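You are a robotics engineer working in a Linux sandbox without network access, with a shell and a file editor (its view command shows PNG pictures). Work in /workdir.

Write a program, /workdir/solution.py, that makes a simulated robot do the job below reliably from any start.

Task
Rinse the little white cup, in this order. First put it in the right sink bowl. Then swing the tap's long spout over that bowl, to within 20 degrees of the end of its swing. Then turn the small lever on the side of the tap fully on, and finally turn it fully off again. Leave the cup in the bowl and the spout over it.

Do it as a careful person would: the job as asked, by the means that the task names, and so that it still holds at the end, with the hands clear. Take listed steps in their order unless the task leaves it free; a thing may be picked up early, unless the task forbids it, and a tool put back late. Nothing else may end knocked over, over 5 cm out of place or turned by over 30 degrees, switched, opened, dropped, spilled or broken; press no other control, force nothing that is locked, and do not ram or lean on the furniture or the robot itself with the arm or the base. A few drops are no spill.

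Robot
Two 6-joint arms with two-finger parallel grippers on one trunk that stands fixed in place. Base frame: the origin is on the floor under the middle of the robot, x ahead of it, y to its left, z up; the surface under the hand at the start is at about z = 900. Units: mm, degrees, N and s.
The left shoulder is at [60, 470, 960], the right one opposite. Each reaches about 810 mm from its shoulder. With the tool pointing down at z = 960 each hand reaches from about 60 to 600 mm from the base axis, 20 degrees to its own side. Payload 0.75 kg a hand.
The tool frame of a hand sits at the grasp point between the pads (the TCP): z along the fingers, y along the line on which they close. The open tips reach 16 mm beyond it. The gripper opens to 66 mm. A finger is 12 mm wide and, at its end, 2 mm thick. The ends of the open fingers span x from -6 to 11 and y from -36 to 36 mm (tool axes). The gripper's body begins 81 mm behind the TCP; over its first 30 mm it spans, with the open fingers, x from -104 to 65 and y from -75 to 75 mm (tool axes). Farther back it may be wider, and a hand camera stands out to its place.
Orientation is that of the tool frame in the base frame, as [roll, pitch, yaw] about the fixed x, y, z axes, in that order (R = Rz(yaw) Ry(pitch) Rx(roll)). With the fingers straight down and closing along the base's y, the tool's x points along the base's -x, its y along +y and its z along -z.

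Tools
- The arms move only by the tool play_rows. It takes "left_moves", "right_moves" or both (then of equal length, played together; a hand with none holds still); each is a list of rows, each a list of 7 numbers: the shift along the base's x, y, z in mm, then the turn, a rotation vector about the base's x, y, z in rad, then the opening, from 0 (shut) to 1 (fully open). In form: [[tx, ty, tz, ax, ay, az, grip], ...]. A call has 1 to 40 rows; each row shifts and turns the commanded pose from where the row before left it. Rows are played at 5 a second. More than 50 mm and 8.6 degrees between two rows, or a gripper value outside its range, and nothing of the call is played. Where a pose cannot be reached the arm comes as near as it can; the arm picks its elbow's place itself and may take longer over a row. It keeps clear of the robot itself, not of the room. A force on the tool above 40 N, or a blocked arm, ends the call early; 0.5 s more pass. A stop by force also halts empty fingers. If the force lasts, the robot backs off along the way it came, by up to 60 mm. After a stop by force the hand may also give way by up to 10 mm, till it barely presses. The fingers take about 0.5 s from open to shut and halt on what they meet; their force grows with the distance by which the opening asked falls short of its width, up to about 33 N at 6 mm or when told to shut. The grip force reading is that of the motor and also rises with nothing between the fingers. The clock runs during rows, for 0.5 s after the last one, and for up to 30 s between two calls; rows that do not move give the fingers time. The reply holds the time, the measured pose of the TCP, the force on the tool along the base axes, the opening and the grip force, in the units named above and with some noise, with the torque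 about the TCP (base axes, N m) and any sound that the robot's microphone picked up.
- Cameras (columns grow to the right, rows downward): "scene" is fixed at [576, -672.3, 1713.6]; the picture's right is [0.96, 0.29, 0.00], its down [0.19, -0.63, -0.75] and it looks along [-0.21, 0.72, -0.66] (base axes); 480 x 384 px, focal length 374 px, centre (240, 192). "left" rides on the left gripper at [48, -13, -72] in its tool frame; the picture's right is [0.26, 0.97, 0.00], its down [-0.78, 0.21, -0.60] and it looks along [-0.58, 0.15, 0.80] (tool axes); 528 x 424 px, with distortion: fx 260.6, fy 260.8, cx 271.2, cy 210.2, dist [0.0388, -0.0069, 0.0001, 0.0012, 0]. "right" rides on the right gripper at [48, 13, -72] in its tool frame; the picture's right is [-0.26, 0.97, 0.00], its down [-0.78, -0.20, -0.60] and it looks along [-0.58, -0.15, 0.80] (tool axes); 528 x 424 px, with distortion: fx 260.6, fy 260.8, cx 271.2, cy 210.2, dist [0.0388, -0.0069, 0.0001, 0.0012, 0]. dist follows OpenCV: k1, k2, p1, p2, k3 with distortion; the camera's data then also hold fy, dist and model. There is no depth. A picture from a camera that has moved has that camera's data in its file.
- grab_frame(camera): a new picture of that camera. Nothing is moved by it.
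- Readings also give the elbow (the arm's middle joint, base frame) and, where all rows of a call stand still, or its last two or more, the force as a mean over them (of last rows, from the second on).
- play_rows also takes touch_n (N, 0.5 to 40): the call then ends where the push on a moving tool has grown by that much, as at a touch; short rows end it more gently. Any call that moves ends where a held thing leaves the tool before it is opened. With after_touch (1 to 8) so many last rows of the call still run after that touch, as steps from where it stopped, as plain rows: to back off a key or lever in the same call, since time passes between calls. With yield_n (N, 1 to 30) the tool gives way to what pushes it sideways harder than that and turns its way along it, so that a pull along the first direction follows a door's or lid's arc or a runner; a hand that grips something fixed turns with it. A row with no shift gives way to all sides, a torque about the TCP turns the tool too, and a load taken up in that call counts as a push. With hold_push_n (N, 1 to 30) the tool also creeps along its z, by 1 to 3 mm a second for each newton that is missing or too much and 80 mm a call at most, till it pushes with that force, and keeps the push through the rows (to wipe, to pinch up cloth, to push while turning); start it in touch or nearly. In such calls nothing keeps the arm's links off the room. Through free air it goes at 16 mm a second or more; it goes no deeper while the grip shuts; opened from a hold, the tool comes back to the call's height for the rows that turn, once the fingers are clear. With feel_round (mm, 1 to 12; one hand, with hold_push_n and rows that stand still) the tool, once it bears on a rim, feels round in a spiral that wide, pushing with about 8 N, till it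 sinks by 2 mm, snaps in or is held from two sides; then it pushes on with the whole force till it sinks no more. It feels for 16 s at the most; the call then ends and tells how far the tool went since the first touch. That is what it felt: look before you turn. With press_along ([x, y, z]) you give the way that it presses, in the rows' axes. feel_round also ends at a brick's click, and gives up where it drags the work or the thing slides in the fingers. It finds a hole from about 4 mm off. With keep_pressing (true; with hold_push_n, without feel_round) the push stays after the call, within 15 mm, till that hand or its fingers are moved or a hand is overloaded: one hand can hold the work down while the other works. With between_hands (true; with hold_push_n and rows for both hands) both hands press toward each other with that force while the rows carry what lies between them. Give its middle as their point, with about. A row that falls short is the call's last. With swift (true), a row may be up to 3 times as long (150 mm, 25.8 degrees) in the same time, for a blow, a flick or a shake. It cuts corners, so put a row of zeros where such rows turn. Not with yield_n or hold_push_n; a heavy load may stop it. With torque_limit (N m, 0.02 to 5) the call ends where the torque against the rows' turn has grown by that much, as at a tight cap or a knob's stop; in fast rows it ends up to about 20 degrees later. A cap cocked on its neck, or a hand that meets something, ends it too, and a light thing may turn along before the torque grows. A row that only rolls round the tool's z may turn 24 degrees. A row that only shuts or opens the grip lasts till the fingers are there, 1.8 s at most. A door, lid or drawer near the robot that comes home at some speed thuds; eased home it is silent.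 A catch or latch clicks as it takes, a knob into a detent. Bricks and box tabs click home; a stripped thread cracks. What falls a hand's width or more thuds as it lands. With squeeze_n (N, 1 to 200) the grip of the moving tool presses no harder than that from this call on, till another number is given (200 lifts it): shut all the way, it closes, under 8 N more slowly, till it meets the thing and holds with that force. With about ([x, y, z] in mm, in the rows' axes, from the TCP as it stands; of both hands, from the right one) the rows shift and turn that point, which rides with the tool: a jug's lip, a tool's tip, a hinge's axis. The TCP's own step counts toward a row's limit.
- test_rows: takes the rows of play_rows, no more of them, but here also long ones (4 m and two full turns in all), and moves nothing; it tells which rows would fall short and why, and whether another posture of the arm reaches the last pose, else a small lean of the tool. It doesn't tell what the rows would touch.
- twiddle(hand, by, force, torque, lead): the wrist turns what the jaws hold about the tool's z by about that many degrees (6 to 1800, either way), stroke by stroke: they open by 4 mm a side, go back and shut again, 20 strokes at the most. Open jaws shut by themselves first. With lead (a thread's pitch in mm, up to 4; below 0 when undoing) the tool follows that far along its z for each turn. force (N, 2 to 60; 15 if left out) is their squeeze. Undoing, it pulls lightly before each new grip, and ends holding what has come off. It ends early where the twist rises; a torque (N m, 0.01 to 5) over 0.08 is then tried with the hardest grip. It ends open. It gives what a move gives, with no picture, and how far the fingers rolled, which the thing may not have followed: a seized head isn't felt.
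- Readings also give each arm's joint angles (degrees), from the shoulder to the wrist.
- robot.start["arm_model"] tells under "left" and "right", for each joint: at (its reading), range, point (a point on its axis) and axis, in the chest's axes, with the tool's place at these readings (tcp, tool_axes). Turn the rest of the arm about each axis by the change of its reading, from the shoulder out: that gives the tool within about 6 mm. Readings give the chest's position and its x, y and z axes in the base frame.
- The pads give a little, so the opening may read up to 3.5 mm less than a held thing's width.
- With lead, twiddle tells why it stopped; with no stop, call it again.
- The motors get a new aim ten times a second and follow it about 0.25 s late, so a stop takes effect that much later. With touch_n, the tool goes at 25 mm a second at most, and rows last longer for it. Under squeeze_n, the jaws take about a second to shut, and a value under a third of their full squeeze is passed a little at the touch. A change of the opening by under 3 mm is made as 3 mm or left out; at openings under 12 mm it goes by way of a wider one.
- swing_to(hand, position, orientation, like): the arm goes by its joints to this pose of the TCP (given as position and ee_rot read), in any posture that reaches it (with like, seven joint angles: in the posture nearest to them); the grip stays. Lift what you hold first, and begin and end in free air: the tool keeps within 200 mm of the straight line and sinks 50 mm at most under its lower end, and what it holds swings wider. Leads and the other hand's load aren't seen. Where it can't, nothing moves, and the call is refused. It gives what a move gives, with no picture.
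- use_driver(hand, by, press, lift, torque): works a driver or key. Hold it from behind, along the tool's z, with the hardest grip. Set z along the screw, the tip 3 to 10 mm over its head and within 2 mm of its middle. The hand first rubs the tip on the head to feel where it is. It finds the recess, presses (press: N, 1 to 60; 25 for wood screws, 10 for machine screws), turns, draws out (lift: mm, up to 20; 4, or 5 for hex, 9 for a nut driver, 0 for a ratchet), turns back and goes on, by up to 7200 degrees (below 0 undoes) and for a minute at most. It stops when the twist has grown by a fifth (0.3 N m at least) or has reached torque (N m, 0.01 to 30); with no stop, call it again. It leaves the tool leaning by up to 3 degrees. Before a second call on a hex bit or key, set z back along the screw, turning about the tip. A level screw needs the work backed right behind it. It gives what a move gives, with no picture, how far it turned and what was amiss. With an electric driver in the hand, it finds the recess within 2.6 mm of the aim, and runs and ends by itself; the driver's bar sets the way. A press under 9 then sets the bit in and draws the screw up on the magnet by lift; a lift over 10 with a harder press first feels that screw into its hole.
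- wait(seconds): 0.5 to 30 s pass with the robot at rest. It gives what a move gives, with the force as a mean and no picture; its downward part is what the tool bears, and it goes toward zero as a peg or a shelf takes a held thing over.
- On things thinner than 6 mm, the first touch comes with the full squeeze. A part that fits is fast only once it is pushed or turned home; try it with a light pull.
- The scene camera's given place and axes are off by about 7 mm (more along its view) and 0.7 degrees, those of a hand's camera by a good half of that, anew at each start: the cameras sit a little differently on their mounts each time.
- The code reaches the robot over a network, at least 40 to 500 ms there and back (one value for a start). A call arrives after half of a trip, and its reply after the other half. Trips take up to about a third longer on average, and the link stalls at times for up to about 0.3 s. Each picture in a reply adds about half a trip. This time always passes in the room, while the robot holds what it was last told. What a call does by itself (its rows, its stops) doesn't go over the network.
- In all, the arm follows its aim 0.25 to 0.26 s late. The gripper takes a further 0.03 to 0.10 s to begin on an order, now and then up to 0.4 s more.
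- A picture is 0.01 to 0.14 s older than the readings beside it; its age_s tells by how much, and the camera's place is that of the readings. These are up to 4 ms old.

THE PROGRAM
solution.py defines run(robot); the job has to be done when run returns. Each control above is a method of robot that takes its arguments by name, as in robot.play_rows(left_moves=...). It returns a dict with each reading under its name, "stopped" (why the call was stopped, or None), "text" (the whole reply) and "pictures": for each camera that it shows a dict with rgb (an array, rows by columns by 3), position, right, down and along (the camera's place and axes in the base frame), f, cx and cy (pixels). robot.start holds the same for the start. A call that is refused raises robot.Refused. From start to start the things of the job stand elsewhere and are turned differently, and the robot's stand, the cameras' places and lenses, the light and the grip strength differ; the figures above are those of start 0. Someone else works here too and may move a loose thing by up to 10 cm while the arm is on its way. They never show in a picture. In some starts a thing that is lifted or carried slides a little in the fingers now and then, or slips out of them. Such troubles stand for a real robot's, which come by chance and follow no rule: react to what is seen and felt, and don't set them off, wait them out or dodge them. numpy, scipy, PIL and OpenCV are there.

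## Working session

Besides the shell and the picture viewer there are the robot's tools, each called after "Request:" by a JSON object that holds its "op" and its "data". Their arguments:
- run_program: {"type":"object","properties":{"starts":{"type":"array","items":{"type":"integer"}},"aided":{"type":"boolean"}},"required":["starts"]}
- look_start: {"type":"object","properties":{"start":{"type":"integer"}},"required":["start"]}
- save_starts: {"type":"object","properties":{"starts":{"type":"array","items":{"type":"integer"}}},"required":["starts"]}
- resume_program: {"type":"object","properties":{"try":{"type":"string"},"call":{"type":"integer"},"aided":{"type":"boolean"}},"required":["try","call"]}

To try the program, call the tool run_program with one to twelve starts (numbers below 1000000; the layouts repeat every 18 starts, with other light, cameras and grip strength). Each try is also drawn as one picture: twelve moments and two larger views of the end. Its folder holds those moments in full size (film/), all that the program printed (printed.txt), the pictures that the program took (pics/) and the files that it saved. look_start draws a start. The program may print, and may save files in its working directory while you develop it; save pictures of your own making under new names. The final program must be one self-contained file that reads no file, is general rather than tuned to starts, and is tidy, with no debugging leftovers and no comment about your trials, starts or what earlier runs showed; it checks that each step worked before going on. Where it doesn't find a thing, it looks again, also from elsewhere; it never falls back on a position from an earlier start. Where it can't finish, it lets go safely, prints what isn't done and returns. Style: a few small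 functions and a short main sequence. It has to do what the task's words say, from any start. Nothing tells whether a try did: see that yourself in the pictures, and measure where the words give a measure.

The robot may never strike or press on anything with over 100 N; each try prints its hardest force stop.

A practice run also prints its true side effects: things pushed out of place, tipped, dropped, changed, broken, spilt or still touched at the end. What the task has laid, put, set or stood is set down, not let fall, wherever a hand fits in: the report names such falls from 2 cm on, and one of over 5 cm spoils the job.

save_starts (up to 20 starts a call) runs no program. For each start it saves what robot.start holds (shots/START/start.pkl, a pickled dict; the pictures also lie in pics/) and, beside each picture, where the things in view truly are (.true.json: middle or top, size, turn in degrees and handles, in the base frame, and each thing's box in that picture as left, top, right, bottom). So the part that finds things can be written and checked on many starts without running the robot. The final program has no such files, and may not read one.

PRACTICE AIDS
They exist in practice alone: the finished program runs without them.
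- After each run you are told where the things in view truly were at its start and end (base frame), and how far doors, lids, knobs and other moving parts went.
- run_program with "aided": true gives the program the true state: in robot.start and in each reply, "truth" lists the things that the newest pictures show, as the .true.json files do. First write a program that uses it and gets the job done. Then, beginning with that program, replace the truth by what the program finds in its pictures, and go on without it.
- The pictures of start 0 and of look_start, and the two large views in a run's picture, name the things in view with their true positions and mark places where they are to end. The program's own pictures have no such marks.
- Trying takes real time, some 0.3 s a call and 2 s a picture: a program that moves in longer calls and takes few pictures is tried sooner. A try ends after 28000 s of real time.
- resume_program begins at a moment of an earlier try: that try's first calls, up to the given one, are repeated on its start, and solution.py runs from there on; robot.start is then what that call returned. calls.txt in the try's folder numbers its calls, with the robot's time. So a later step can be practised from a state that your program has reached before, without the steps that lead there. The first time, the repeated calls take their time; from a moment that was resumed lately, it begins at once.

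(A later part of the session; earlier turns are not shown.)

```bash
cd /workdir/dev; cat core.py
```

```text
"""Put the cup in the right sink bowl, swing the spout over it, turn the tap on and off.

All places are in the sink's frame (mm): its origin is on the floor under the middle of the
right bowl, x points to the wall behind the tap, y to the left bowl and z up. Things are
found by laying their outlines, as short 3D segments, over the edges in a picture.
"""
from collections import namedtuple

import cv2
import numpy as np
from numpy.linalg import norm
from scipy.spatial.transform import Rotation as Rot

Pose = namedtuple("Pose", "place rotation")
Cup = namedtuple("Cup", "mouth axis")
Part = namedtuple("Part", "name outline grasp swing opening slack")

UP = np.array([0.0, 0.0, 1.0])
BOARD_Z, FLOOR_Z, BOWL_HALF = 903.0, 754.0, 161.5
TAP, HUB = np.array([205.0, 175.0, 0.0]), np.array([205.0, 125.0, 958.0])
CUP_RADIUS, CUP_HEIGHT = 31.8, 49.0
JAWS, WRIST, LINK, STRETCH = 66.0, 200.0, 303.0, 586.0
SAG, FRICTION = np.array([0, 2.1, 0.35]), np.array([0.16, 1.7, 0.7])  # degrees per metre of reach


class Trouble(Exception):
    """A step could not be done."""


# ---------------------------------------------------------------- poses

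def unit(v):
    return v / (norm(v, axis=-1, keepdims=True) + 1e-9)


def turn(axis, degrees):
    return Rot.from_rotvec(np.multiply.outer(degrees, axis), degrees=True)


def tool(place, heading, pitch, lean=0, spin=0):
    """Fingers down, raised by pitch toward the heading, leant sideways and spun."""
    rotation = Rot.from_euler("ZXY", [heading, lean, 180 - pitch], degrees=True)
    return Pose(np.array(place, float), rotation * turn(UP, spin))


def backed(pose, distance):
    return Pose(pose.place - distance * pose.rotation.apply(UP), pose.rotation)


def raised(pose, height):
    return Pose(pose.place + height * UP, pose.rotation)


def motion(start, end):
    return np.array([end.place - start.place, (end.rotation * start.rotation.inv()).as_rotvec()])


def between(start, end, step):
    shift, twist = motion(start, end)
    n = int(max(norm(shift) / step, norm(twist) / 0.13)) + 1
    return [Pose(start.place + t * shift, Rot.from_rotvec(t * twist) * start.rotation)
            for t in np.arange(1, n + 1) / n]


# ---------------------------------------------------------------- shapes

def chain(points):
    return np.stack([points[..., :-1, :], points[..., 1:, :]], -2)


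def line(a, b, n):
    return chain(np.linspace(a, b, n + 1))


def ring(middle, radius, n, power=2):
    t = np.linspace(0, 2 * np.pi, n + 1)
    way = np.stack([np.cos(t), np.sin(t), 0 * t], 1)
    return chain(middle + radius * way / norm(way, power, axis=1)[:, None])


def rod(a, b, radius, eye, n):
    side = unit(np.cross(b - a, eye - a)) * radius
    return np.vstack([line(a + side, b + side, n), line(a - side, b - side, n)])


def sink_outline(eye):
    """The steel plate, its grooves, the counter's edge, both bowls and the tap's fixed body."""
    plate = [[80, -516, 902], [-200, -516, 902], [-200, 560, 902], [240, 560, 902], [240, -150, 902]]
    parts = [line(a, b, n) for a, b, n in zip(plate, plate[1:], (20, 60, 20, 50))]
    parts += [line([x, -488, BOARD_Z], [x, -207, BOARD_Z], 8) for x in range(-140, 61, 40)]
    parts += [line([-245, -600, 900], [-245, 600, 900], 50)]
    for y in (0, 370):
        parts += [ring([0, y, BOARD_Z], BOWL_HALF, 110, 5), ring([0, y, FLOOR_Z + 1], 29.7, 16)]
    parts += [rod(TAP + 905 * UP, TAP + 986 * UP, 22.3, eye, 14), ring(TAP + 987.5 * UP, 22.3, 20),
              rod(TAP + 1000 * UP, TAP + 1150 * UP, 10, eye, 20),
              rod(HUB + [0, 25, 0], HUB - [0, 7, 0], 15, eye, 6)]
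    return np.vstack(parts)


def on_spout(angle, radius, height):
    return TAP + turn(UP, angle).apply([-radius, 0, height])


def spout_outline(angle, eye):
    return np.vstack([rod(on_spout(angle, 30, 1181), on_spout(angle, 175, 1174.5), 10, eye, 24),
                      rod(on_spout(angle, 200, 1160), on_spout(angle, 200, 1146), 10, eye, 3)])


def spout_grasp(angle):
    return tool(on_spout(angle, 150, 1176), min(-55, angle - 45), 88, spin=-90)


def on_lever(angle, radius):
    return HUB + turn([0, -1, 0], angle).apply(radius * UP)


def lever_outline(angle, eye):
    foot, tip = on_lever(angle, 18), on_lever(angle, 89)
    side = unit(np.cross(tip - foot, eye - tip))
    half = 3 * abs(side[1]) + 5.4 * np.hypot(side[0], side[2])
    return np.vstack([rod(foot, tip, half, eye, 16), line(tip - half * side, tip + half * side, 3)])


def lever_grasp(angle):
    return tool(on_lever(angle, 78), -8, 82 - angle / 4, spin=180)


SPOUT = Part("spout", spout_outline, spout_grasp, swing=(-50, 50), opening=JAWS, slack=7)
LEVER = Part("lever", lever_outline, lever_grasp, swing=(0, 50), opening=42, slack=2.6)


def cup_outline(mouths, axes, eye):
    """Rim, band, sides and foot of cups with these middles of the mouth and axes."""
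    height = ((eye - mouths) * axes).sum(1, keepdims=True)
    out = eye - mouths - height * axes
    frame = np.stack([unit(out), np.cross(axes, unit(out)), axes], 1)
    depths = np.linspace(0, 47, 15)
    radii = CUP_RADIUS - 0.32 * depths - 2 * (depths / 47) ** 10
    cones = radii - np.gradient(radii, depths) * (height + depths)
    sides = np.arccos(np.clip(cones / norm(out, axis=1, keepdims=True), -1, 1))
    rim = np.where(height > 0, np.pi, sides[:, :1])

    def curve(angle, radius, depth):
        local = np.broadcast_arrays(radius * np.cos(angle), radius * np.sin(angle), -depth)
        return chain(mouths[:, None] + np.stack(local, -1) @ frame)

    return np.concatenate([curve(rim * np.linspace(-1, 1, 49), CUP_RADIUS, 0),
                           curve(sides[:, :1] * np.linspace(-1, 1, 21), 29.1, 11.2),
                           curve(sides[:, -1:] * np.linspace(-1, 1, 9), radii[-1], 47),
                           curve(sides, radii, depths), curve(-sides, radii, depths)], 1)


def finger_outline(width):
    parts = []
    for sign, x in ((-1, 2), (1, -1)):
        corners = np.array([[14, 17, -20], [6.5, 2.5, 16], [6.5, 0, 16], [-3.3, 0, 16], [-20.5, 4.3, -35]])
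        a, b, c, d, e = (corners + [x, width / 2, 0]) * [1, sign, 1]
        parts += [line(a, b, 14), line(c, d, 6), line(d, e, 14)]
    return np.vstack(parts)


def finger_hulls(width):
    sections = (18, -8, 12, 4), (-38, -26, 30, 26), (-70, -32, 0, 34)
    corners = np.array([[x, y + width / 2, z] for z, *xs, thick in sections for x in xs for y in (-1, thick)])
    return [corners * [1, sign, 1] for sign in (-1, 1)]


HAND = np.array([[x, y, z] for x in (-25, 30) for y in (-75, 75) for z in (-81, -111)]
                + [[x, y, z] for x in (-104, 65) for y in (-22, 26) for z in (-78, -115)]
                + [[25, y, z] for y in (-35, 35) for z in (-160, -200, -230)], float)


# ---------------------------------------------------------------- seeing

class View:
    """A picture, as the direction and clearness of its edges, with its camera's pose."""

    def __init__(self, picture):
        self.lens = np.array([[picture["f"], 0, picture["cx"]],
                              [0, picture.get("fy", picture["f"]), picture["cy"]], [0, 0, 1]])
        self.eye = np.array(picture["position"], float)
        self.axes = Rot.from_matrix(np.transpose([picture[k] for k in ("right", "down", "along")]))
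        rgb = np.asarray(picture["rgb"], np.float32)
        maps = cv2.initUndistortRectifyMap(self.lens, np.array(picture.get("dist", [0] * 5), float),
                                           None, self.lens, rgb.shape[1::-1], cv2.CV_32FC1)
        inside = cv2.remap(np.ones(rgb.shape[:2], np.float32), *maps, cv2.INTER_NEAREST)
        self.rgb = cv2.remap(rgb, *maps, cv2.INTER_LINEAR, borderMode=cv2.BORDER_REPLICATE)
        light = cv2.GaussianBlur(np.log(self.rgb + 25), (0, 0), 0.8)
        gx, gy = cv2.Sobel(light, -1, 1, 0) / 8, cv2.Sobel(light, -1, 0, 1) / 8
        tensor = np.dstack([t.mean(2) for t in (gy * gy - gx * gx, -2 * gx * gy, gx * gx + gy * gy)])
        tensor = cv2.GaussianBlur(tensor, (0, 0), 0.7)
        size = np.sqrt(tensor[..., 2]) + 1e-6
        edges = tensor[..., :2] / (size * (cv2.dilate(size, np.ones((5, 5))) + 0.015))[..., None]
        self.edges = np.dstack([edges, inside]) * inside[..., None]

    def move(self, rotation, shift, about=0):
        self.eye = rotation.apply(self.eye - about) + about + shift
        self.axes = rotation * self.axes

    def pixels(self, points):
        seen = (points - self.eye).reshape(-1, 3) @ (self.axes.as_matrix() @ self.lens.T)
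        seen = seen.astype(np.float32).reshape(points.shape)
        return np.clip(seen[..., :2] / np.maximum(seen[..., 2:], 1e-3), -9000, 9000)

    def hide(self, corners):
        cv2.fillConvexPoly(self.edges, cv2.convexHull(self.pixels(corners).astype(np.int32)), (0, 0, 0))

    def lengths(self, outlines, blur=0):
        """How many pixels of each outline lie along edges, and how many are in view."""
        ends = self.pixels(outlines)
        a, b = ends[..., 0, :], ends[..., 1, :]
        edges = cv2.GaussianBlur(self.edges, (0, 0), blur) if blur else self.edges
        found = cv2.remap(edges, (a + b) / 2, None, cv2.INTER_LINEAR)
        x, y = b[..., 0] - a[..., 0], b[..., 1] - a[..., 1]
        square = x * x + y * y + 1e-9
        along = (found[..., 0] * (x * x - y * y) + found[..., 1] * 2 * x * y) / square
        weight = np.minimum(np.sqrt(square), 10)
        return (along * weight).sum(1) * np.hypot(1, blur / 1.5), (found[..., 2] * weight).sum(1)

    def evidence(self, outlines, blur=0):
        matched, seen = self.lengths(outlines, blur)
        return matched - 0.15 * seen

    def quality(self, outline):
        """The share of an outline that lies along edges: 0 by chance, about 0.6 where it fits."""
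        matched, seen = self.lengths(outline[None])
        return matched[0] / (seen[0] + 20)


def search(rate, spread, coarse):
    """The parameters, about zero with this spread, that rate best from blurred to sharp."""
    rng, winners = np.random.default_rng(0), []
    for first_blur in (coarse, 0.7 * coarse, 0.5 * coarse):
        tries = rng.normal(size=(1500, len(spread)))
        for blur in [*np.geomspace(first_blur, 0.6, 20), 0, 0, 0, 0]:
            costs = 2 * (tries ** 2).sum(1) - rate(tries * spread, blur)
            best = tries[np.argsort(costs)[:36]]
            i, j, k = rng.integers(0, 36, (3, 160))
            steps = (best[j] - best[k]) * rng.uniform(0.3, 1.2, (160, 1))
            tries = np.vstack([best, best[i // 2] + rng.normal(steps, 0.004 * (blur + 0.5))])
        winners.append((costs.min(), best[0] * spread))
    return min(winners, key=lambda winner: winner[0])[1]


def align(view, outline, spread, about, coarse=8):
    """Move the view's camera so that the outline fits; return that rotation and shift."""
    def rate(moves, blur):
        turns = Rot.from_rotvec(-moves[:, 3:], degrees=True).as_matrix()
        points = (outline - about).reshape(-1, 3) @ turns + (about + moves[:, None, :3])
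        return view.evidence(points.reshape(len(moves), *outline.shape), blur)

    move = search(rate, spread, coarse)
    rotation = Rot.from_rotvec(-move[3:], degrees=True)
    shift = about - rotation.apply(about + move[:3])
    view.move(rotation, shift)
    return rotation, shift


def fit_cup(view, guess, shift, tilt):
    """The cup near the guess, or None if it does not show there."""
    def cups(moves):
        return guess.mouth + moves[:, :3], Rot.from_rotvec(moves[:, 3:], degrees=True).apply(guess.axis)

    best = search(lambda moves, blur: view.evidence(cup_outline(*cups(moves), view.eye), blur),
                  [*shift, tilt, tilt, tilt], 6)
    mouths, axes = cups(best[None])
    return Cup(mouths[0], axes[0]) if view.quality(cup_outline(mouths, axes, view.eye)[0]) > 0.4 else None


def scan_for_cup(view, level, xs, ys):
    """The cup that stands on this stretch of a level surface, or None."""
    x, y = np.mgrid[xs[0]:xs[1]:4, ys[0]:ys[1]:4].reshape(2, -1)
    mouths = np.stack([x, y, np.full(len(x), level + CUP_HEIGHT)], 1)
    rates = view.evidence(cup_outline(mouths, np.tile(UP, (len(x), 1)), view.eye), 1.5)
    return fit_cup(view, Cup(mouths[rates.argmax()], UP), (3, 3, 1.5), 1)


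class Scene:
    """The fixed camera, and where the sink lies in the robot's base frame."""

    def __init__(self, robot):
        self.robot = robot
        for guess in ([500, 0, 0], [500, 150, 0], [500, -150, 0], [600, 50, 0], [400, 50, 0]):
            view = self.grab()
            eye, axes = view.eye, view.axes
            view.eye = eye - guess
            align(view, sink_outline(view.eye), (60, 80, 0.1, 0.01, 0.01, 2), BOARD_Z * UP, 5)
            align(view, sink_outline(view.eye), (9, 9, 9, 0.7, 0.7, 0.7), view.eye, 4)
            if view.quality(sink_outline(view.eye)) > 0.33:
                break
        else:
            raise Trouble("the sink was not found")
        self.eye, self.axes = view.eye, view.axes
        self.rotation = turn(UP, (view.axes * axes.inv()).as_rotvec(degrees=True)[2])
        self.shift = (view.eye - self.rotation.apply(eye)) * [1, 1, 0]

    def grab(self):
        return View(self.robot.grab_frame(camera="scene")["pictures"]["scene"])

    def look(self):
        view = self.grab()
        view.eye, view.axes = self.eye, self.axes
        return view

    def from_base(self, point):
        return self.rotation.apply(point) + self.shift


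# ---------------------------------------------------------------- moving

class Arm:
    """One arm. Its goal is the pose that it should read, its aim the pose that is commanded,
    and its error what the hand's camera has shown the readings to be off by."""

    def __init__(self, robot, side, scene):
        self.robot, self.side, self.scene = robot, side, scene
        self.reply, self.opening = robot.start, JAWS
        self.error, self.mount = Pose(np.zeros(3), Rot.identity()), np.zeros(3)
        self.home = self.goal = self.aim = self.reading()
        self.shoulder = scene.from_base(np.add(robot.start["arm_model"][side]["point"][1],
                                               robot.start["chest position"]))
        self.drag = np.zeros(3)

    def read(self, name):
        return self.reply[f"{self.side}_{name}"]

    def reading(self):
        rotation = Rot.from_euler("xyz", self.read("ee_rot"), degrees=True)
        return Pose(self.scene.from_base(self.read("position")), self.scene.rotation * rotation)

    def pose(self):
        place, rotation = self.reading()
        return Pose(place + self.error.place, self.error.rotation * rotation)

    def as_read(self, pose):
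        return Pose(pose.place - self.error.place, self.error.rotation.inv() * pose.rotation)

    def wrist(self, goal):
        return backed(goal, WRIST).place - self.shoulder

    def posture(self, goal):
        """The angles of waist, shoulder and elbow, their axes and a point on each."""
        wrist = self.wrist(goal)
        bend, across = np.arccos(min(norm(wrist) / (2 * LINK), 1)), unit(np.cross(wrist, UP))
        elbow = self.shoulder + Rot.from_rotvec(bend * across).apply(LINK * unit(wrist))
        angles = np.degrees([np.arctan2(wrist[1], wrist[0]), np.arcsin(unit(wrist)[2]) + bend, -2 * bend])
        return angles, np.array([UP, across, across]), np.array([self.shoulder, self.shoulder, elbow])

    def lead(self, goal):
        """Take on a goal, kept within reach; return the aim that makes up for sag and friction."""
        wrist = self.wrist(goal)
        goal = Pose(goal.place - max(norm(wrist) - STRETCH, 0) * unit(wrist * [1, 1, 0]), goal.rotation)
        angles, axes, points = self.posture(goal)
        change = angles - self.posture(self.goal)[0]
        self.goal, self.drag = goal, np.clip(self.drag + change / 0.05, -1, 1)
        lags = (SAG + FRICTION * self.drag) * norm((goal.place - self.shoulder)[:2]) / 1000
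        turns = np.radians(lags)[:, None] * axes
        return Pose(goal.place + np.cross(turns, goal.place - points).sum(0),
                    Rot.from_rotvec(turns.sum(0)) * goal.rotation)

    def play(self, aims, **options):
        rows = [self.scene.rotation.inv().apply(motion(a, b)).ravel().tolist() + [self.opening / JAWS]
                for a, b in zip([self.aim] + aims, aims + aims[-1:])]
        self.aim = aims[-1]
        for i in range(0, len(rows), 40):
            self.take(self.robot.play_rows(**{f"{self.side}_moves": rows[i:i + 40]}, **options))

    def take(self, reply):
        self.reply = reply
        if reply["stopped"] or "out of reach" in reply["text"]:
            self.goal = self.aim = self.reading()
            raise Trouble(f"the {self.side} hand was stopped on its way")

    def go(self, *poses, step=30):
        aims = [self.aim]
        for pose in poses:
            for goal in between(self.goal, self.as_read(pose), step):
                aims += between(aims[-1], self.lead(goal), 48)
        self.play(aims[1:])

    def reach(self, pose, step=30):
        """Go to a pose and take out what the soft joints leave over."""
        trim = np.zeros(3)
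        for _ in range(3):
            self.go(Pose(pose.place + trim, pose.rotation), step=step)
            miss = pose.place - self.pose().place
            if not 3 < norm(miss) < 18:
                break
            trim += 0.8 * miss
        if norm(miss) > 10:
            raise Trouble(f"the {self.side} hand did not get to its place")

    def swing(self, pose):
        self.aim, to_base = self.lead(self.as_read(pose)), self.scene.rotation.inv()
        self.take(self.robot.swing_to(
            hand=self.side, position=to_base.apply(self.aim.place - self.scene.shift).tolist(),
            orientation=(to_base * self.aim.rotation).as_euler("xyz", degrees=True).tolist(),
            like=self.read("joint angles")))

    def jaws(self, opening, **options):
        self.opening = opening
        self.play([self.aim] * 2, **options)
        return self.read("gripper_width")

    def grab(self):
        view = View(self.robot.grab_frame(camera=self.side)["pictures"][self.side])
        view.move(self.scene.rotation, self.scene.shift)
        view.move(self.error.rotation, self.error.place + self.pose().rotation.apply(self.mount),
                  self.reading().place)
        return view

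    def look(self):
        view, (place, rotation) = self.grab(), self.pose()
        for hull in finger_hulls(self.read("gripper_width")):
            view.hide(place + rotation.apply(hull))
        return view

    def calibrate(self):
        """Find from the open fingers' outline how the camera sits on its mount."""
        view, (place, rotation) = self.grab(), self.pose()
        view.move(rotation.inv(), -place, place)
        outline, eye = finger_outline(self.read("gripper_width")), view.eye
        align(view, outline, (4, 3, 4, 0.25, 0.25, 0.25), eye)
        if view.quality(outline) > 0.45:
            self.mount = self.mount + view.eye - eye

    def locate(self, part=None, angle=None):
        """Find from the sink, and from a part of the tap, where the hand truly is; return the view."""
        view, place = self.look(), self.pose().place
        outline = sink_outline(view.eye)
        if part:
            outline = np.vstack([outline, part.outline(angle, view.eye)])
        outline = outline[unit(outline[:, 0] - view.eye) @ view.axes.apply(UP) > 0.5]
        rotation, shift = align(view, outline, (8, 8, 8, 3, 3, 3), view.eye, 10)
        if view.quality(outline) < 0.3:
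            raise Trouble(f"the {self.side} hand's camera did not find the sink")
        self.error = Pose(self.error.place + rotation.apply(place) + shift - place, rotation * self.error.rotation)
        return view


# ---------------------------------------------------------------- the cup

BOARD = BOARD_Z, (-230, 110), (-540, -175)
BOWL = FLOOR_Z, (-120, 121), (-120, 121)
OVER_BOARD = [tool([-215, -320, 1110], 20, 15), tool([-130, -290, 1150], 30, 0)]
OVER_BOWL = [tool([-85, -100, 1010], 55, 10), tool([-125, -150, 1100], 55, 0)]


def find_cup(arm, lookouts, surface):
    for lookout in lookouts:
        arm.opening = JAWS
        arm.go(lookout)
        cup = scan_for_cup(arm.locate(), *surface)
        if cup:
            return cup
    return None


def pinch(mouth, pitch):
    """The pose that takes an upright cup by the wall on its left."""
    return tool(mouth + [0, CUP_RADIUS - 4, -10], 0, pitch, lean=-11)


def bowl_clearance(points):
    half = np.interp(points[..., 2] - FLOOR_Z, [0, 11, 36, 149], [100, 125, 146, BOWL_HALF])
    return np.maximum(half - norm(points[..., :2], 5, axis=-1), points[..., 2] - BOARD_Z)


def plan_set_down(arm, hold):
    """The roomiest pose within reach that stands the cup in the bowl, off the drain, with its worth.
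    The hold is the hand's pose from the upright cup's mouth."""
    x, y = np.mgrid[-60:61:4, -60:61:4].reshape(2, -1)
    mouths = np.stack([x, y, np.full(len(x), FLOOR_Z + CUP_HEIGHT)], 1)
    plans = []
    for swivel in turn(UP, np.arange(0, 121, 5)):
        poses = Pose(mouths + swivel.apply(hold.place), swivel * hold.rotation)
        spare = STRETCH - norm(arm.wrist(arm.as_read(poses)), axis=1)
        room = bowl_clearance(poses.place[:, None] + poses.rotation.apply(HAND)).min(1)
        worth = np.minimum(room, 14 + 2 * spare) - 0.15 * abs(np.hypot(x, y) - 50)
        plans.append((worth.max(), Pose(poses.place[worth.argmax()], poses.rotation)))
    return max(plans, key=lambda plan: plan[0])


def survey_bowl(arm):
    """Try the way to the bowl with an empty hand; return the best pitch and the hand's error there."""
    def worth(pitch):
        return plan_set_down(arm, pinch(np.zeros(3), pitch))[0] - 0.4 * pitch

    pitches = range(25, 51, 5)
    arm.go(raised(plan_set_down(arm, pinch(np.zeros(3), max(pitches, key=worth)))[1], 200))
    arm.locate()
    return max(pitches, key=worth), arm.error


def holding(arm):
    return 2 < arm.read("gripper_width") < 15


def pick_up(arm, cup, pitch):
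    """Close in on the cup, looking at each stage, and pinch it; return the cup as it is held."""
    arm.opening = 40
    for distance, step in ((110, 30), (50, 20), (0, 10)):
        arm.reach(backed(pinch(cup.mouth, pitch), distance), step)
        cup = fit_cup(arm.look(), Cup(cup.mouth, UP), [3 + distance / 15] * 3, 1.5)
        if not cup:
            raise Trouble("the cup was no longer where it had been seen")
    arm.jaws(0)
    cup = holding(arm) and fit_cup(arm.look(), cup, (3, 3, 2), 3)
    if not cup:
        raise Trouble("the fingers did not get the cup")
    return cup


def carry(arm, cup, *poses, step=30):
    """Move with the cup in the hand; return where it is then seen."""
    before = arm.pose()
    held = before.rotation.inv().apply([cup.mouth - before.place, cup.axis])
    arm.go(*poses, step=step)
    place, rotation = arm.pose()
    guess = Cup(place + rotation.apply(held[0]), rotation.apply(held[1]))
    cup = holding(arm) and fit_cup(arm.look(), guess, (2, 2, 3), 4)
    if not holding(arm):
        raise Trouble("the cup slipped out of the fingers")
    return cup or guess


def move_cup(arm, cup, pitch, bowl_error):
    cup = pick_up(arm, cup, pitch)
    cup = carry(arm, cup, raised(arm.pose(), 35), step=15)
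    hold = Pose(arm.pose().place - cup.mouth, arm.pose().rotation)
    arm.error = bowl_error
    cup = Cup(arm.pose().place - hold.place, cup.axis)
    low = plan_set_down(arm, hold)[1]
    cup = carry(arm, cup, raised(low, BOARD_Z - FLOOR_Z + 35), raised(low, 25), step=22)
    gap = cup.mouth[2] - CUP_HEIGHT - FLOOR_Z
    arm.reach(raised(arm.pose(), -gap), step=8)
    arm.jaws(30)
    arm.go(raised(arm.pose(), 38), step=12)
    if not fit_cup(arm.look(), Cup(cup.mouth - gap * UP, UP), (4, 4, 4), 2):
        raise Trouble("the cup was not seen standing where it was let go")


def let_go(arm):
    """Open the fingers and lift the hand clear."""
    arm.jaws(max(arm.opening, 30))
    arm.go(raised(arm.pose(), max(BOARD_Z + 120 - arm.pose().place[2], 0)), step=20)


def put_cup_in_bowl(arm):
    arm.go(OVER_BOARD[1])
    arm.calibrate()
    arm.locate()
    board_error = arm.error
    pitch, bowl_error = survey_bowl(arm)
    find_cup(arm, OVER_BOWL[:1], BOWL)
    for _ in range(2):
        arm.error = board_error
        cup = find_cup(arm, OVER_BOARD, BOARD)
        try:
            if cup:
                move_cup(arm, cup, pitch, bowl_error)
        except Trouble as trouble:
            print(f"Looking again: {trouble}.")
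        let_go(arm)
        if find_cup(arm, OVER_BOWL, BOWL):
            return


# ---------------------------------------------------------------- the tap

RIGHT_OF_TAP, LEFT_OF_TAP = tool([-20, -110, 1070], 65, 60), tool([-20, 320, 1165], -62, 85, spin=-90)


def part_angle(arm, watchers, part):
    """The angle at which a part of the tap shows best to the hand and the watchers together."""
    angles = np.arange(part.swing[0] - 6, part.swing[1] + 6.1, 0.5)
    for lookout in (LEFT_OF_TAP, raised(LEFT_OF_TAP, -60), backed(LEFT_OF_TAP, 60)):
        arm.swing(lookout)
        views = [arm.locate()] + [watcher.look() for watcher in watchers]
        rates = sum(view.evidence(np.array([part.outline(a, view.eye) for a in angles]), 0.7) for view in views)
        angle = angles[rates.argmax()]
        if max(view.quality(part.outline(angle, view.eye)) for view in views) > 0.3:
            return float(np.clip(angle, *part.swing))
    raise Trouble(f"the {part.name} was not seen")


def stroke(arm, part, start, end):
    """Take a part of the tap at one angle and lead it to another."""
    arm.opening = JAWS
    arm.swing(backed(part.grasp(start), 170))
    arm.locate(part, start)
    arm.go(backed(part.grasp(start), 80))
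    arm.locate(part, start)
    arm.opening = part.opening
    arm.reach(backed(part.grasp(start), 50), 15)
    arm.reach(part.grasp(start), 12)
    arm.look()
    if arm.jaws(0, squeeze_n=7) < 3:
        raise Trouble(f"the fingers missed the {part.name}")
    arm.go(*map(part.grasp, np.linspace(start, end, int(abs(end - start) / 4) + 3)))


def work(arm, watchers, part, target, beyond):
    """Turn a part of the tap to an end of its swing, a little farther each time, till it is seen there."""
    angle = part_angle(arm, watchers, part)
    for more in (0, 2, 4, 6):
        try:
            stroke(arm, part, angle, target + beyond + np.sign(beyond) * more)
        except Trouble as trouble:
            print(f"Looking again: {trouble}.")
        arm.jaws(part.opening)
        arm.go(backed(arm.pose(), 150), step=20)
        arm.jaws(JAWS)
        angle = part_angle(arm, watchers, part)
        if abs(angle - target) < part.slack:
            return
    raise Trouble(f"the {part.name} stands at {angle:.0f} degrees, not at {target}")


def run(robot):
    scene = Scene(robot)
    right, left = Arm(robot, "right", scene), Arm(robot, "left", scene)
    put_cup_in_bowl(right)
    right.go(RIGHT_OF_TAP)
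    right.locate()
    left.calibrate()
    left.locate()
    work(left, (scene, right), SPOUT, 50, 1.5)
    work(left, (scene, right), LEVER, 50, 2.5)
    work(left, (scene, right), LEVER, 0, -7)
    left.swing(left.home)
    right.go(OVER_BOARD[1])
```

```bash
cd /workdir/dev; cat wrap.py; echo ------; cat cuponly.py; echo -----; cat p; echo ----; cat q; echo ----; cat show.py; echo ---; cat ed.py; ls; ls ../runs
```

```text
# ======== development wrapper ========
import pickle as _pk, time as _tm, traceback as _tb
np.set_printoptions(suppress=True, precision=1, linewidth=200)
_LOG=[]; _ST={}
def _f(x):
    if isinstance(x,Rot): return 'R'+str(x.as_rotvec(degrees=True).round(1))
    if isinstance(x,(tuple,list)): return '('+' '.join(_f(y) for y in x)+')'
    if isinstance(x,np.ndarray): return np.array2string(x,precision=2) if abs(x).max()<=1 else str(np.round(x).astype(int))
    if isinstance(x,(float,np.floating)): return f'{x:.2f}'
    return str(x)[:60]
class _Robot:
    def __init__(s,r): s.r=r; s.start=r.start; s.Refused=r.Refused; s.n=0
    def __getattr__(s,name):
        def call(**kw):
            s.n+=1
            r=getattr(s.r,name)(**kw)
            tr=''
            for t in r.get('truth') or []:
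                if t['name']=='sink right': _ST['o']=np.array(t['top'])*[1,1,0]
            for t in r.get('truth') or []:
                v={'kahawa cup':lambda:f"cup{_f(np.array(t['centre'])-_ST.get('o',0))}t{t['tilt']}",'sink swivel spout':lambda:f"sp{t['now']}",'sink tap lever':lambda:f"lv{t['now']}",'tea glass':lambda:f"gl{_f(np.array(t['centre'])-_ST.get('o',0))}"}.get(t['name'])
                if v and _ST.get(t['name'])!=v(): _ST[t['name']]=v(); tr+=' T:'+v()
            if name=='grab_frame':
                _ST['pic']=r['pictures'][kw['camera']]; _ST['n']=s.n
                if tr: print(f'   #{s.n} pic',kw['camera'],tr)
            else: _ST['tr']=_ST.get('tr','')+tr; _ST['n']=s.n
            return r
        return call
def _wrap(owner,name,after):
    f=owner[name] if isinstance(owner,dict) else getattr(owner,name)
    def g(*a,**k):
        t=_tm.process_time(); r=None; _ST['qs']=[]
        try: r=f(*a,**k); return r
        finally:
            _ST['dt']=_tm.process_time()-t
            try: after(r,*a,**k)
            except Exception as e: print('wrap',name,repr(e))
    if isinstance(owner,dict): owner[name]=g
    else: setattr(owner,name,g)
_MV=[]
def _moved(r,s,*a,**k):
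    _MV.append(dict(n=_ST['n'],side=s.side,aim=tuple(s.aim),goal=tuple(s.goal),read=tuple(s.reading()),drag=s.drag,shoulder=s.shoulder,J=s.read('joint angles'),F=s.read('contact_force'),w=s.read('gripper_width'),stopped=s.reply['stopped'],text=s.reply['text']))
    p,R=s.reading(); snd=[l for l in s.reply['text'].split('\n') if 'sound' in l or 'heard' in l or 'short' in l]
    print(f"   #{_ST['n']} {s.side[0]} t{s.reply['time']:.0f} {_f(s.pose()[0])} e{np.round(p-s.goal[0]).astype(int)} s{norm(s.wrist(s.reading())):.0f} F{norm(s.read('contact_force')):.0f} w{s.read('gripper_width'):.0f} J{np.round(s.read('joint angles')).astype(int)[4:]}",s.reply['stopped'] or '',*snd,_ST.pop('tr',''))
def _viewed(v,s,*a,**k):
    v.n=_ST['n']; _ST['arm']=s; _LOG.append(dict(n=v.n,cam=getattr(s,'side','scene'),pic=_ST['pic'],view=v,eye0=v.eye,axes0=v.axes,reply={k:x for k,x in getattr(s,'reply',{}).items() if k not in('pictures','text')},pose=tuple(s.pose()) if hasattr(s,'pose') else None,fits=[],truth={k:x for k,x in _ST.items() if k.startswith(('kah','sink','tea'))}))
def _note(v,x):
    for e in _LOG:
        if e['view'] is v: e['fits'].append(x)
def _cup(r,v,g,*a):
    p,R=_ST['arm'].pose()
    print(f'cup #{v.n}',_f(r) if r else 'NONE near '+_f(g.mouth),'q',_f(_ST['q']),'held '+_f(R.inv().apply(r[0]-p))+_f(R.inv().apply(r[1])) if r and norm(r[0]-p)<50 else ''); _note(v,('cup',*(r or g),bool(r)))
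def _ang(r,arm,ws,j):
    print('ANGLE',j.name,_ST['n'],r,_f(_ST['qs'][-3:])); [e['fits'].append((j.name,r)) for e in _LOG[-len(ws)-1:]]
_wrap(Arm,'take',_moved); _wrap(Arm,'grab',_viewed); _wrap(Scene,'grab',_viewed)
_q=View.quality
def _quality(s,o): q=_q(s,o); _ST['q']=q; _ST['qs'].append(q); return q
View.quality=_quality
_wrap(Scene,'__init__',lambda r,s,*a:(print('sink',-s.rotation.inv().apply(s.shift),_f(s.rotation),'q',_f(_ST['q']),'dt',_f(_ST['dt'])),_LOG[-1]['fits'].append(('sink',))))
_wrap(Arm,'calibrate',lambda r,s,*a:(print('mount',s.side,s.mount,'q',_f(_ST['q'])),_LOG[-1]['fits'].append(('mount',))))
_wrap(Arm,'locate',lambda r,s,*a,**k:(print(f"locate #{_ST['n']}",_f(s.error),'q',_f(_ST['q']),'' if r else 'FAILED'),_LOG[-1]['fits'].extend([('sink',)]+([(a[0].name,a[1])] if a else []))))
_wrap(globals(),'fit_cup',_cup)
_wrap(globals(),'part_angle',_ang)
_wrap(globals(),'survey_bowl',lambda r,*a:print('pitch',r[0]))
_run=run
def run(robot):
    try: _run(_Robot(robot))
    except Exception: print(_tb.format_exc())
    for e in _LOG:
        v=e.pop('view'); e['eye'],e['axes'],e['free']=v.eye,v.axes,v.edges[...,2].astype('uint8')
    _pk.dump(_LOG,open('log.pkl','wb')); _pk.dump(_MV,open('moves.pkl','wb'))
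    print('\n'.join([' '*60]*45))
------

def _run(robot):
    scene=Scene(robot); put_cup_in_bowl(Arm(robot,'right',scene)); scene.look()
-----
#!/bin/bash
# p RUN [START]
for x in $(ls -d /workdir/runs/$(printf %03d $1)_start${2:-*}); do echo "== $x"; grep -v '^ *$' $x/printed.txt | sed -E 's/ +/ /g; s/\[ /[/g; s/ \]/]/g' | cut -c1-${W:-170}; done
----
#!/usr/bin/env python3
import sys,glob,re
for r in sys.argv[1:]:
  for d in sorted(glob.glob(f'/workdir/runs/{int(r):03d}_start*')):
    L=[re.sub(' +',' ',l).strip() for l in open(d+'/printed.txt') if l.strip()]
    print('==',d.split('/')[-1],*[re.sub(r'mount (.)\w+ ',r'\1',l) for l in L if l.startswith('mount')],*[l for l in L if l.startswith('pitch')])
    q=lambda l:re.search(r' q -?0?\.?(\d+)',l).group(1)
    print(' loc',*[q(l) for l in L if l.startswith('locate')],'| cup',*[('n' if 'NONE' in l else '')+q(l) for l in L if l.startswith('cup')])
    print(' ',*[l[6].upper()+re.sub(r'0\.(\d\d)',r'\1',l.split(' ',3)[3]) for l in L if l.startswith('ANGLE')])
    for l in L:
        if re.search('stopped in|sound|Looking|Error|Trouble|FAILED|short|Not done',l): print('   ',l[:170])
----
"""show.py run[:n,n,..] ... -> a.png with the fitted outlines"""
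import sys,glob,os
from util import *; import core; from core import *
def jo(j,a,eye): return j.outline(a,eye)
def entries(r):
    r,_,s=str(r).partition('s'); return pickle.load(open(glob.glob(f'/workdir/runs/{int(r):03d}_start{s or "*"}/log.pkl')[0],'rb'))
def view(e):
    v=View(e['pic']); v.eye,v.axes=e['eye'],e['axes']; v.edges=v.edges*e['free'][...,None]; return v
def dots(im,v,o,col,k):
    for u,s in zip(v.pixels(o.mean(1)),cv2.remap(v.edges[...,2].copy(),v.pixels(o.mean(1))[None],None,cv2.INTER_NEAREST)[0]>0):
        if abs(u).max()<2000: cv2.circle(im,tuple(int(round(x*16)) for x in (u+.5)*k-.5),18 if s else 8,col,-1,cv2.LINE_AA,4)
def render(e,k=1,v=None,label=''):
    v=v or view(e); im=cv2.resize((255*(v.rgb/255)**.8).astype('uint8'),None,fx=k,fy=k,interpolation=cv2.INTER_CUBIC)
    for f in e['fits']:
        if f[0]=='sink': dots(im,v,sink_outline(v.eye),(255,0,0),k)
        if f[0]=='cup': dots(im,v,cup_outline(f[1][None],f[2][None],v.eye)[0],(255,0,255),k)
        if f[0] in('spout','lever') and f[1] is not None: dots(im,v,jo(SPOUT if f[0]=='spout' else LEVER,np.ravel(f[1])[0],v.eye),(0,255,0),k)
    cv2.putText(im,f"{label}#{e['n']} {e['cam']}",(5,18),0,.6,(255,255,0),2)
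    return cv2.resize(im,(int(528*k),int(424*k)))
if __name__=='__main__':
    ims=[];k=float(os.environ.get('K',1))
    for a in sys.argv[1:]:
        r,_,ns=a.partition(':')
        ims+=[render(e,k,label=r) for e in entries(r) if not ns or str(e['n']) in ns.split(',') or e['cam']==ns]
    mont(ims,min(len(ims),int(3.1/k)),'/workdir/dev/a.png')
---
class Ed:
    def __init__(s,f): s.f='/workdir/dev/'+f; s.t=open(s.f).read()
    def rep(s,a,b):
        assert a in s.t,a
        s.t=s.t.replace(a,b); return s
    def span(s,a,b,new):
        i=s.t.index(a); j=s.t.index(b,i) if b else len(s.t); s.t=s.t[:i]+new+s.t[j:]; return s
    def save(s): open(s.f,'w').write(s.t)
F.pkl
V.pkl
V2.pkl
V3.pkl
a.png
b.png
base.py
core.py
core0.py
cuponly.py
ed.py
kin.py
m0.png
m1.png
m2.png
p
q
show.py
t1.py
t10.py
t11.py
t12.py
t13.py
t14.py
t15.py
t16.py
t2.py
t3.py
t4.py
t5.py
t5l.py
t6.py
t7.py
t8.py
t9.py
tab.py
util.py
vis0.py
wrap.py
002_start18
003_start2
004_start2
005_start1
005_start13
005_start5
006_start2
007_start1
007_start13
007_start14
007_start8
008_start0
008_start13
008_start14
008_start5
008_start6
008_start9
009_start10
009_start11
009_start12
009_start15
009_start16
009_start17
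009_start3
009_start4
009_start7
```

```bash
cd /workdir; dev/q 9; dev/p 9 15; dev/p 9 11 | head -60
```

```text
== 009_start10 r[-2.2 -2.2 2.5] q 0.61 pitch 30
 loc 51 59 63 58 61 | cup n28 51 67 57 57 63 70 57 54 52
 
== 009_start11 r[-6.2 -1.1 3.9] q 0.62 pitch 30
 loc 48 58 63 54 64 57 54 62 | cup n32 55 65 n20 n34 n36 63 68 61 59 60 66 58 55 49
 
    Looking again: the cup was no longer where it had been seen.
== 009_start12 r[-7.1 -1.5 9.7] q 0.64 pitch 30
 loc 62 64 67 64 64 | cup n32 53 64 61 55 62 60 63 56 52
 
== 009_start15 r[-3.9 -0.9 9.8] q 0.58 pitch 35
 loc 58 60 63 60 64 60 60 64 60 | cup n31 48 62 61 58 64 n33 n31 50 n17 n32 n32
 
    Looking again: the cup slipped out of the fingers.
    Looking again: the cup was no longer where it had been seen.
== 009_start16 r[ 1.9 0.2 -2.4] q 0.71 pitch 30
 loc 59 61 64 58 63 | cup n29 52 64 60 55 56 64 63 52 50
 
== 009_start17 r[-3.2 2.5 7.7] q 0.72 pitch 35
 loc 44 56 62 55 60 | cup n30 51 65 60 56 62 69 60 49 42
 
== 009_start3 r[-2.5 2.3 3.4] q 0.67 pitch 35
 loc 60 60 64 58 64 63 | cup n33 48 62 62 56 60 63 59 53 n35 41
 
== 009_start4 r[-1.4 -0.3 5.9] q 0.63 pitch 25
 loc 43 59 64 55 63 | cup n32 50 67 60 56 62 66 65 49 42
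 
== 009_start7 r[-0.5 -0.3 2.4] q 0.67 pitch 30
 loc 51 58 64 54 65 | cup n24 52 63 55 55 65 66 59 58 57
 
== /workdir/runs/009_start15
 #1 pic scene T:cup[-19 -311 927]t0 T:sp-10.0 T:lv0.0 T:gl[-150 -399 943]
sink [539.3 56.2 -0.] R[0. 0. 0.2] q 0.50 dt 2.14
 #2 r t5 [-129 -292 1150] e[1 -2 0] s573 F27 w66 J[0 113 4] 
mount right [-3.9 -0.9 9.8] q 0.58
locate #4 ([1 3 4] R[-1.3 -1.2 -1.1]) q 0.58 
 #5 r t10 [-15 -40 994] e[-3 -1 1] s585 F31 w66 J[-7 58 -4] 
locate #6 ([-9 4 3] R[-0.8 -1.5 -0.4]) q 0.60 
pitch 35
 #7 r t12 [-97 -111 1006] e[0 1 -4] s586 F9 w66 J[3 90 -10] 
locate #8 ([-2 4 1] R[-1.2 -1.6 -0.9]) q 0.63 
cup #8 NONE near [12 -68 803] q 0.31 
 #9 r t16 [-214 -318 1110] e[1 2 0] s442 F16 w66 J[-3 82 19] 
locate #10 ([-2 4 6] R[-1. -1.1 -0.9]) q 0.60 
cup #10 ([-18 -310 952] [0.01 -0.01 1.]) q 0.48 
 #11 r t20 [-83 -268 1031] e[-2 -3 0] s461 F16 w40 J[-34 63 52] 
 #12 r t20 [-81 -264 1032] e[-2 -2 1] s465 F17 w40 J[-34 63 52] 
cup #13 ([-21 -317 954] [0.04 -0.02 1.]) q 0.62 
 #14 r t22 [-52 -281 983] e[-2 0 -1] s451 F4 w40 J[-35 54 53] 
cup #15 ([-21 -315 954] [0.02 0.01 1.]) q 0.61 
 #16 r t25 [-23 -289 943] e[-2 -1 0] s455 F13 w40 J[-36 48 53] 
cup #17 ([-19 -315 953] [0.03 -0. 1.]) q 0.58 held [-5 -28 -1][-0.59 -0.2 -0.78]
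 #18 r t27 [-21 -289 944] e[0 -2 1] s455 F9 w6 J[-37 48 53] T:cup[-21 -310 929]t4
cup #19 ([-21 -314 953] [-0.03 0.03 1.]) q 0.64 held [-2 -26 -4][-0.54 -0.16 -0.82]
 #20 r t28 [-21 -290 975] e[0 0 -4] s467 F10 w2 J[-34 53 49] T:cup[-12 -314 939]t12
Looking again: the cup slipped out of the fingers.
 #21 r t30 [-20 -290 976] e[1 0 -3] s467 F8 w30 J[-34 53 49] T:cup[-7 -312 927]t0
 #22 r t31 [-20 -290 1020] e[0 -1 -3] s485 F10 w30 J[-32 59 44] 
 #23 r t34 [-93 -108 1009] e[-2 -1 -1] s582 F30 w66 J[3 88 -10] 
locate #24 ([-2 4 2] R[-1.2 -1.5 -0.8]) q 0.64 
cup #24 NONE near [16 -64 803] q 0.33 
 #25 r t37 [-146 -169 1094] e[1 3 -6] s589 F8 w66 J[2 111 -9] 
locate #26 ([0 4 3] R[-1.3 -1.4 -1.3]) q 0.60 
cup #26 NONE near [-64 -68 803] q 0.31 
 #27 r t40 [-217 -319 1110] e[-2 1 0] s443 F16 w66 J[-3 83 19] 
locate #28 ([-2 3 5] R[-0.9 -1.2 -0.8]) q 0.60 
cup #28 ([-6 -312 952] [0.01 -0.01 1.]) q 0.50 
 #29 r t44 [-72 -271 1029] e[-3 -4 -2] s467 F17 w40 J[-33 62 50] T:cup[-19 -339 927]t0
 #30 r t45 [-67 -266 1031] e[-1 -3 -1] s473 F17 w40 J[-33 63 50] T:cup[-48 -401 927]t0
cup #31 NONE near [-6 -312 952] q 0.17 
Looking again: the cup was no longer where it had been seen.
 #32 r t46 [-67 -266 1031] e[-1 -3 0] s473 F17 w40 J[-33 63 50] 
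 #33 r t47 [-68 -266 1029] e[0 -1 -2] s472 F18 w40 J[-33 63 50] 
 #34 r t50 [-93 -108 1010] e[0 0 0] s586 F30 w66 J[3 90 -9] 
locate #35 ([-2 4 2] R[-1.2 -1.5 -0.9]) q 0.64 
cup #35 NONE near [16 -64 803] q 0.32 
 #36 r t53 [-147 -170 1101] e[-1 2 1] s591 F11 w66 J[2 112 -9] 
locate #37 ([0 4 3] R[-1.3 -1.5 -1.3]) q 0.60 
cup #37 NONE near [-56 -64 803] q 0.32 
== /workdir/runs/009_start11
 #1 pic scene T:cup[-148 -227 927]t0 T:sp-10.0 T:lv0.0 T:gl[-150 -431 943]
sink [488.1 39.9 -0.] R[-0. -0. -0.6] q 0.49 dt 2.07
 #2 r t5 [-133 -291 1152] e[-3 -1 2] s537 F23 w66 J[0 108 6] 
mount right [-6.2 -1.1 3.9] q 0.62
locate #4 ([1 -13 4] R[-0.4 0.5 1.5]) q 0.48 
 #5 r t10 [12 -16 994] e[-2 1 1] s585 F19 w66 J[-13 58 3] 
locate #6 ([-5 -17 0] R[-1. 0.1 1.3]) q 0.58 
pitch 30
 #7 r t13 [-86 -100 1007] e[-1 0 -3] s569 F18 w66 J[1 84 -4] 
locate #8 ([-1 -17 1] R[-0.4 0.1 1.8]) q 0.63 
cup #8 NONE near [-40 -44 803] q 0.32 
 #9 r t18 [-217 -319 1109] e[-2 1 -1] s416 F14 w66 J[-8 83 29] 
locate #10 ([2 -22 3] R[0.1 0.6 1.9]) q 0.54 
cup #10 ([-148 -230 952] [-0.01 0. 1.]) q 0.55 
 #11 r t22 [-206 -187 1035] e[-2 -2 0] s465 F18 w40 J[-33 83 75] 
 #12 r t23 [-205 -184 1036] e[-3 -1 0] s467 F18 w40 J[-33 83 75] 
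cup #13 ([-145 -229 954] [0.05 -0.03 1.]) q 0.65 
 #14 r t25 [-172 -193 989] e[-2 -1 2] s446 F8 w40 J[-34 73 76] T:cup[-137 -287 927]t0
 #15 pic right T:cup[-132 -317 927]t0
cup #15 NONE near [-145 -229 954] q 0.20 
Looking again: the cup was no longer where it had been seen.
 #16 r t27 [-172 -194 988] e[-2 -1 1] s446 F7 w40 J[-34 73 76] 
 #17 r t29 [-173 -193 1020] e[-1 1 -3] s462 F10 w40 J[-34 79 72] 
 #18 r t31 [-87 -101 1011] e[-2 -1 1] s567 F29 w66 J[0 84 -2] 
locate #19 ([-1 -17 0] R[-0.4 0.1 1.7]) q 0.64 
cup #19 NONE near [-40 -44 803] q 0.34 
 #20 r t35 [-127 -151 1095] e[1 2 -5] s586 F9 w66 J[0 110 -3] 
locate #21 ([-2 -17 0] R[-0.2 0.1 1.8]) q 0.57 
cup #21 NONE near [-44 -48 803] q 0.36 
 #22 r t39 [-216 -317 1111] e[-1 3 1] s420 F16 w66 J[-8 84 29] 
locate #23 ([1 -20 3] R[-0.3 0.5 1.8]) q 0.54 
cup #23 ([-129 -318 950] [0.01 -0. 1.]) q 0.63 
 #24 r t42 [-186 -273 1036] e[-1 -1 2] s402 F8 w40 J[-33 75 70] 
cup #25 ([-131 -316 954] [0.05 -0.04 1.]) q 0.68 
 #26 r t45 [-158 -279 990] e[-2 2 3] s382 F7 w40 J[-35 66 71] 
 #27 r t46 [-156 -281 988] e[-2 1 4] s381 F7 w40 J[-35 65 71] 
cup #28 ([-131 -318 954] [0.05 -0.04 1.]) q 0.61 
 #29 r t49 [-134 -288 948] e[-3 1 4] s368 F8 w40 J[-38 57 73] 
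 #30 r t50 [-132 -290 945] e[-2 0 4] s366 F8 w40 J[-38 56 73] 
cup #31 ([-131 -318 953] [0.03 -0.03 1.]) q 0.59 held [-2 -29 -2][-0.53 -0.22 -0.82]
 #32 r t52 [-131 -291 945] e[-2 0 3] s366 F8 w7 J[-38 56 73] T:cup[-131 -315 928]t2
cup #33 ([-131 -316 954] [0.02 0.01 1.]) q 0.60 held [-2 -26 -4][-0.52 -0.18 -0.84]
 #34 r t54 [-133 -291 977] e[-2 0 -2] s379 F10 w6 J[-36 61 69] T:cup[-133 -315 960]t2
cup #35 ([-133 -317 986] [-0.01 -0.02 1.]) q 0.66 held [-2 -26 -3][-0.49 -0.22 -0.84]
 #36 r t60 [10 -15 820] e[-2 -1 0] s570 F20 w6 J[-12 40 0] T:cup[35 -28 804]t6
 #37 pic right T:cup[35 -28 803]t6
cup #37 ([33 -28 826] [-0.01 -0.07 1.]) q 0.58 held [-2 -27 0][-0.45 -0.23 -0.86]
 #38 r t63 [7 -17 796] e[-2 -2 0] s566 F8 w6 J[-12 37 1] T:cup[32 -31 780]t6
 #39 r t64 [10 -14 797] e[-1 -1 -1] s570 F31 w6 J[-12 38 1] T:cup[35 -28 781]t6
 #40 r t65 [10 -14 797] e[-1 0 -1] s570 F22 w29 J[-12 38 1] T:cup[37 -26 778]t0
 #41 r t67 [9 -16 828] e[-1 -2 -6] s569 F9 w29 J[-11 41 0] 
cup #42 ([33 -25 804] [0.03 0.02 1.]) q 0.55 held [9 -20 27][-0.53 -0.2 -0.82]
 #43 r t69 [10 -15 830] e[0 -1 -5] s569 F9 w29 J[-11 41 0] 
 #44 r t72 [-6 -36 1018] e[1 0 -5] s587 F8 w29 J[-8 65 -5] 
 #45 r t74 [-86 -100 1005] e[-1 0 -5] s567 F27 w66 J[1 84 -4] 
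locate #46 ([-1 -17 1] R[-0.4 0.2 1.8]) q 0.62 
cup #46 ([39 -25 802] [0.01 -0. 1.]) q 0.49 
```

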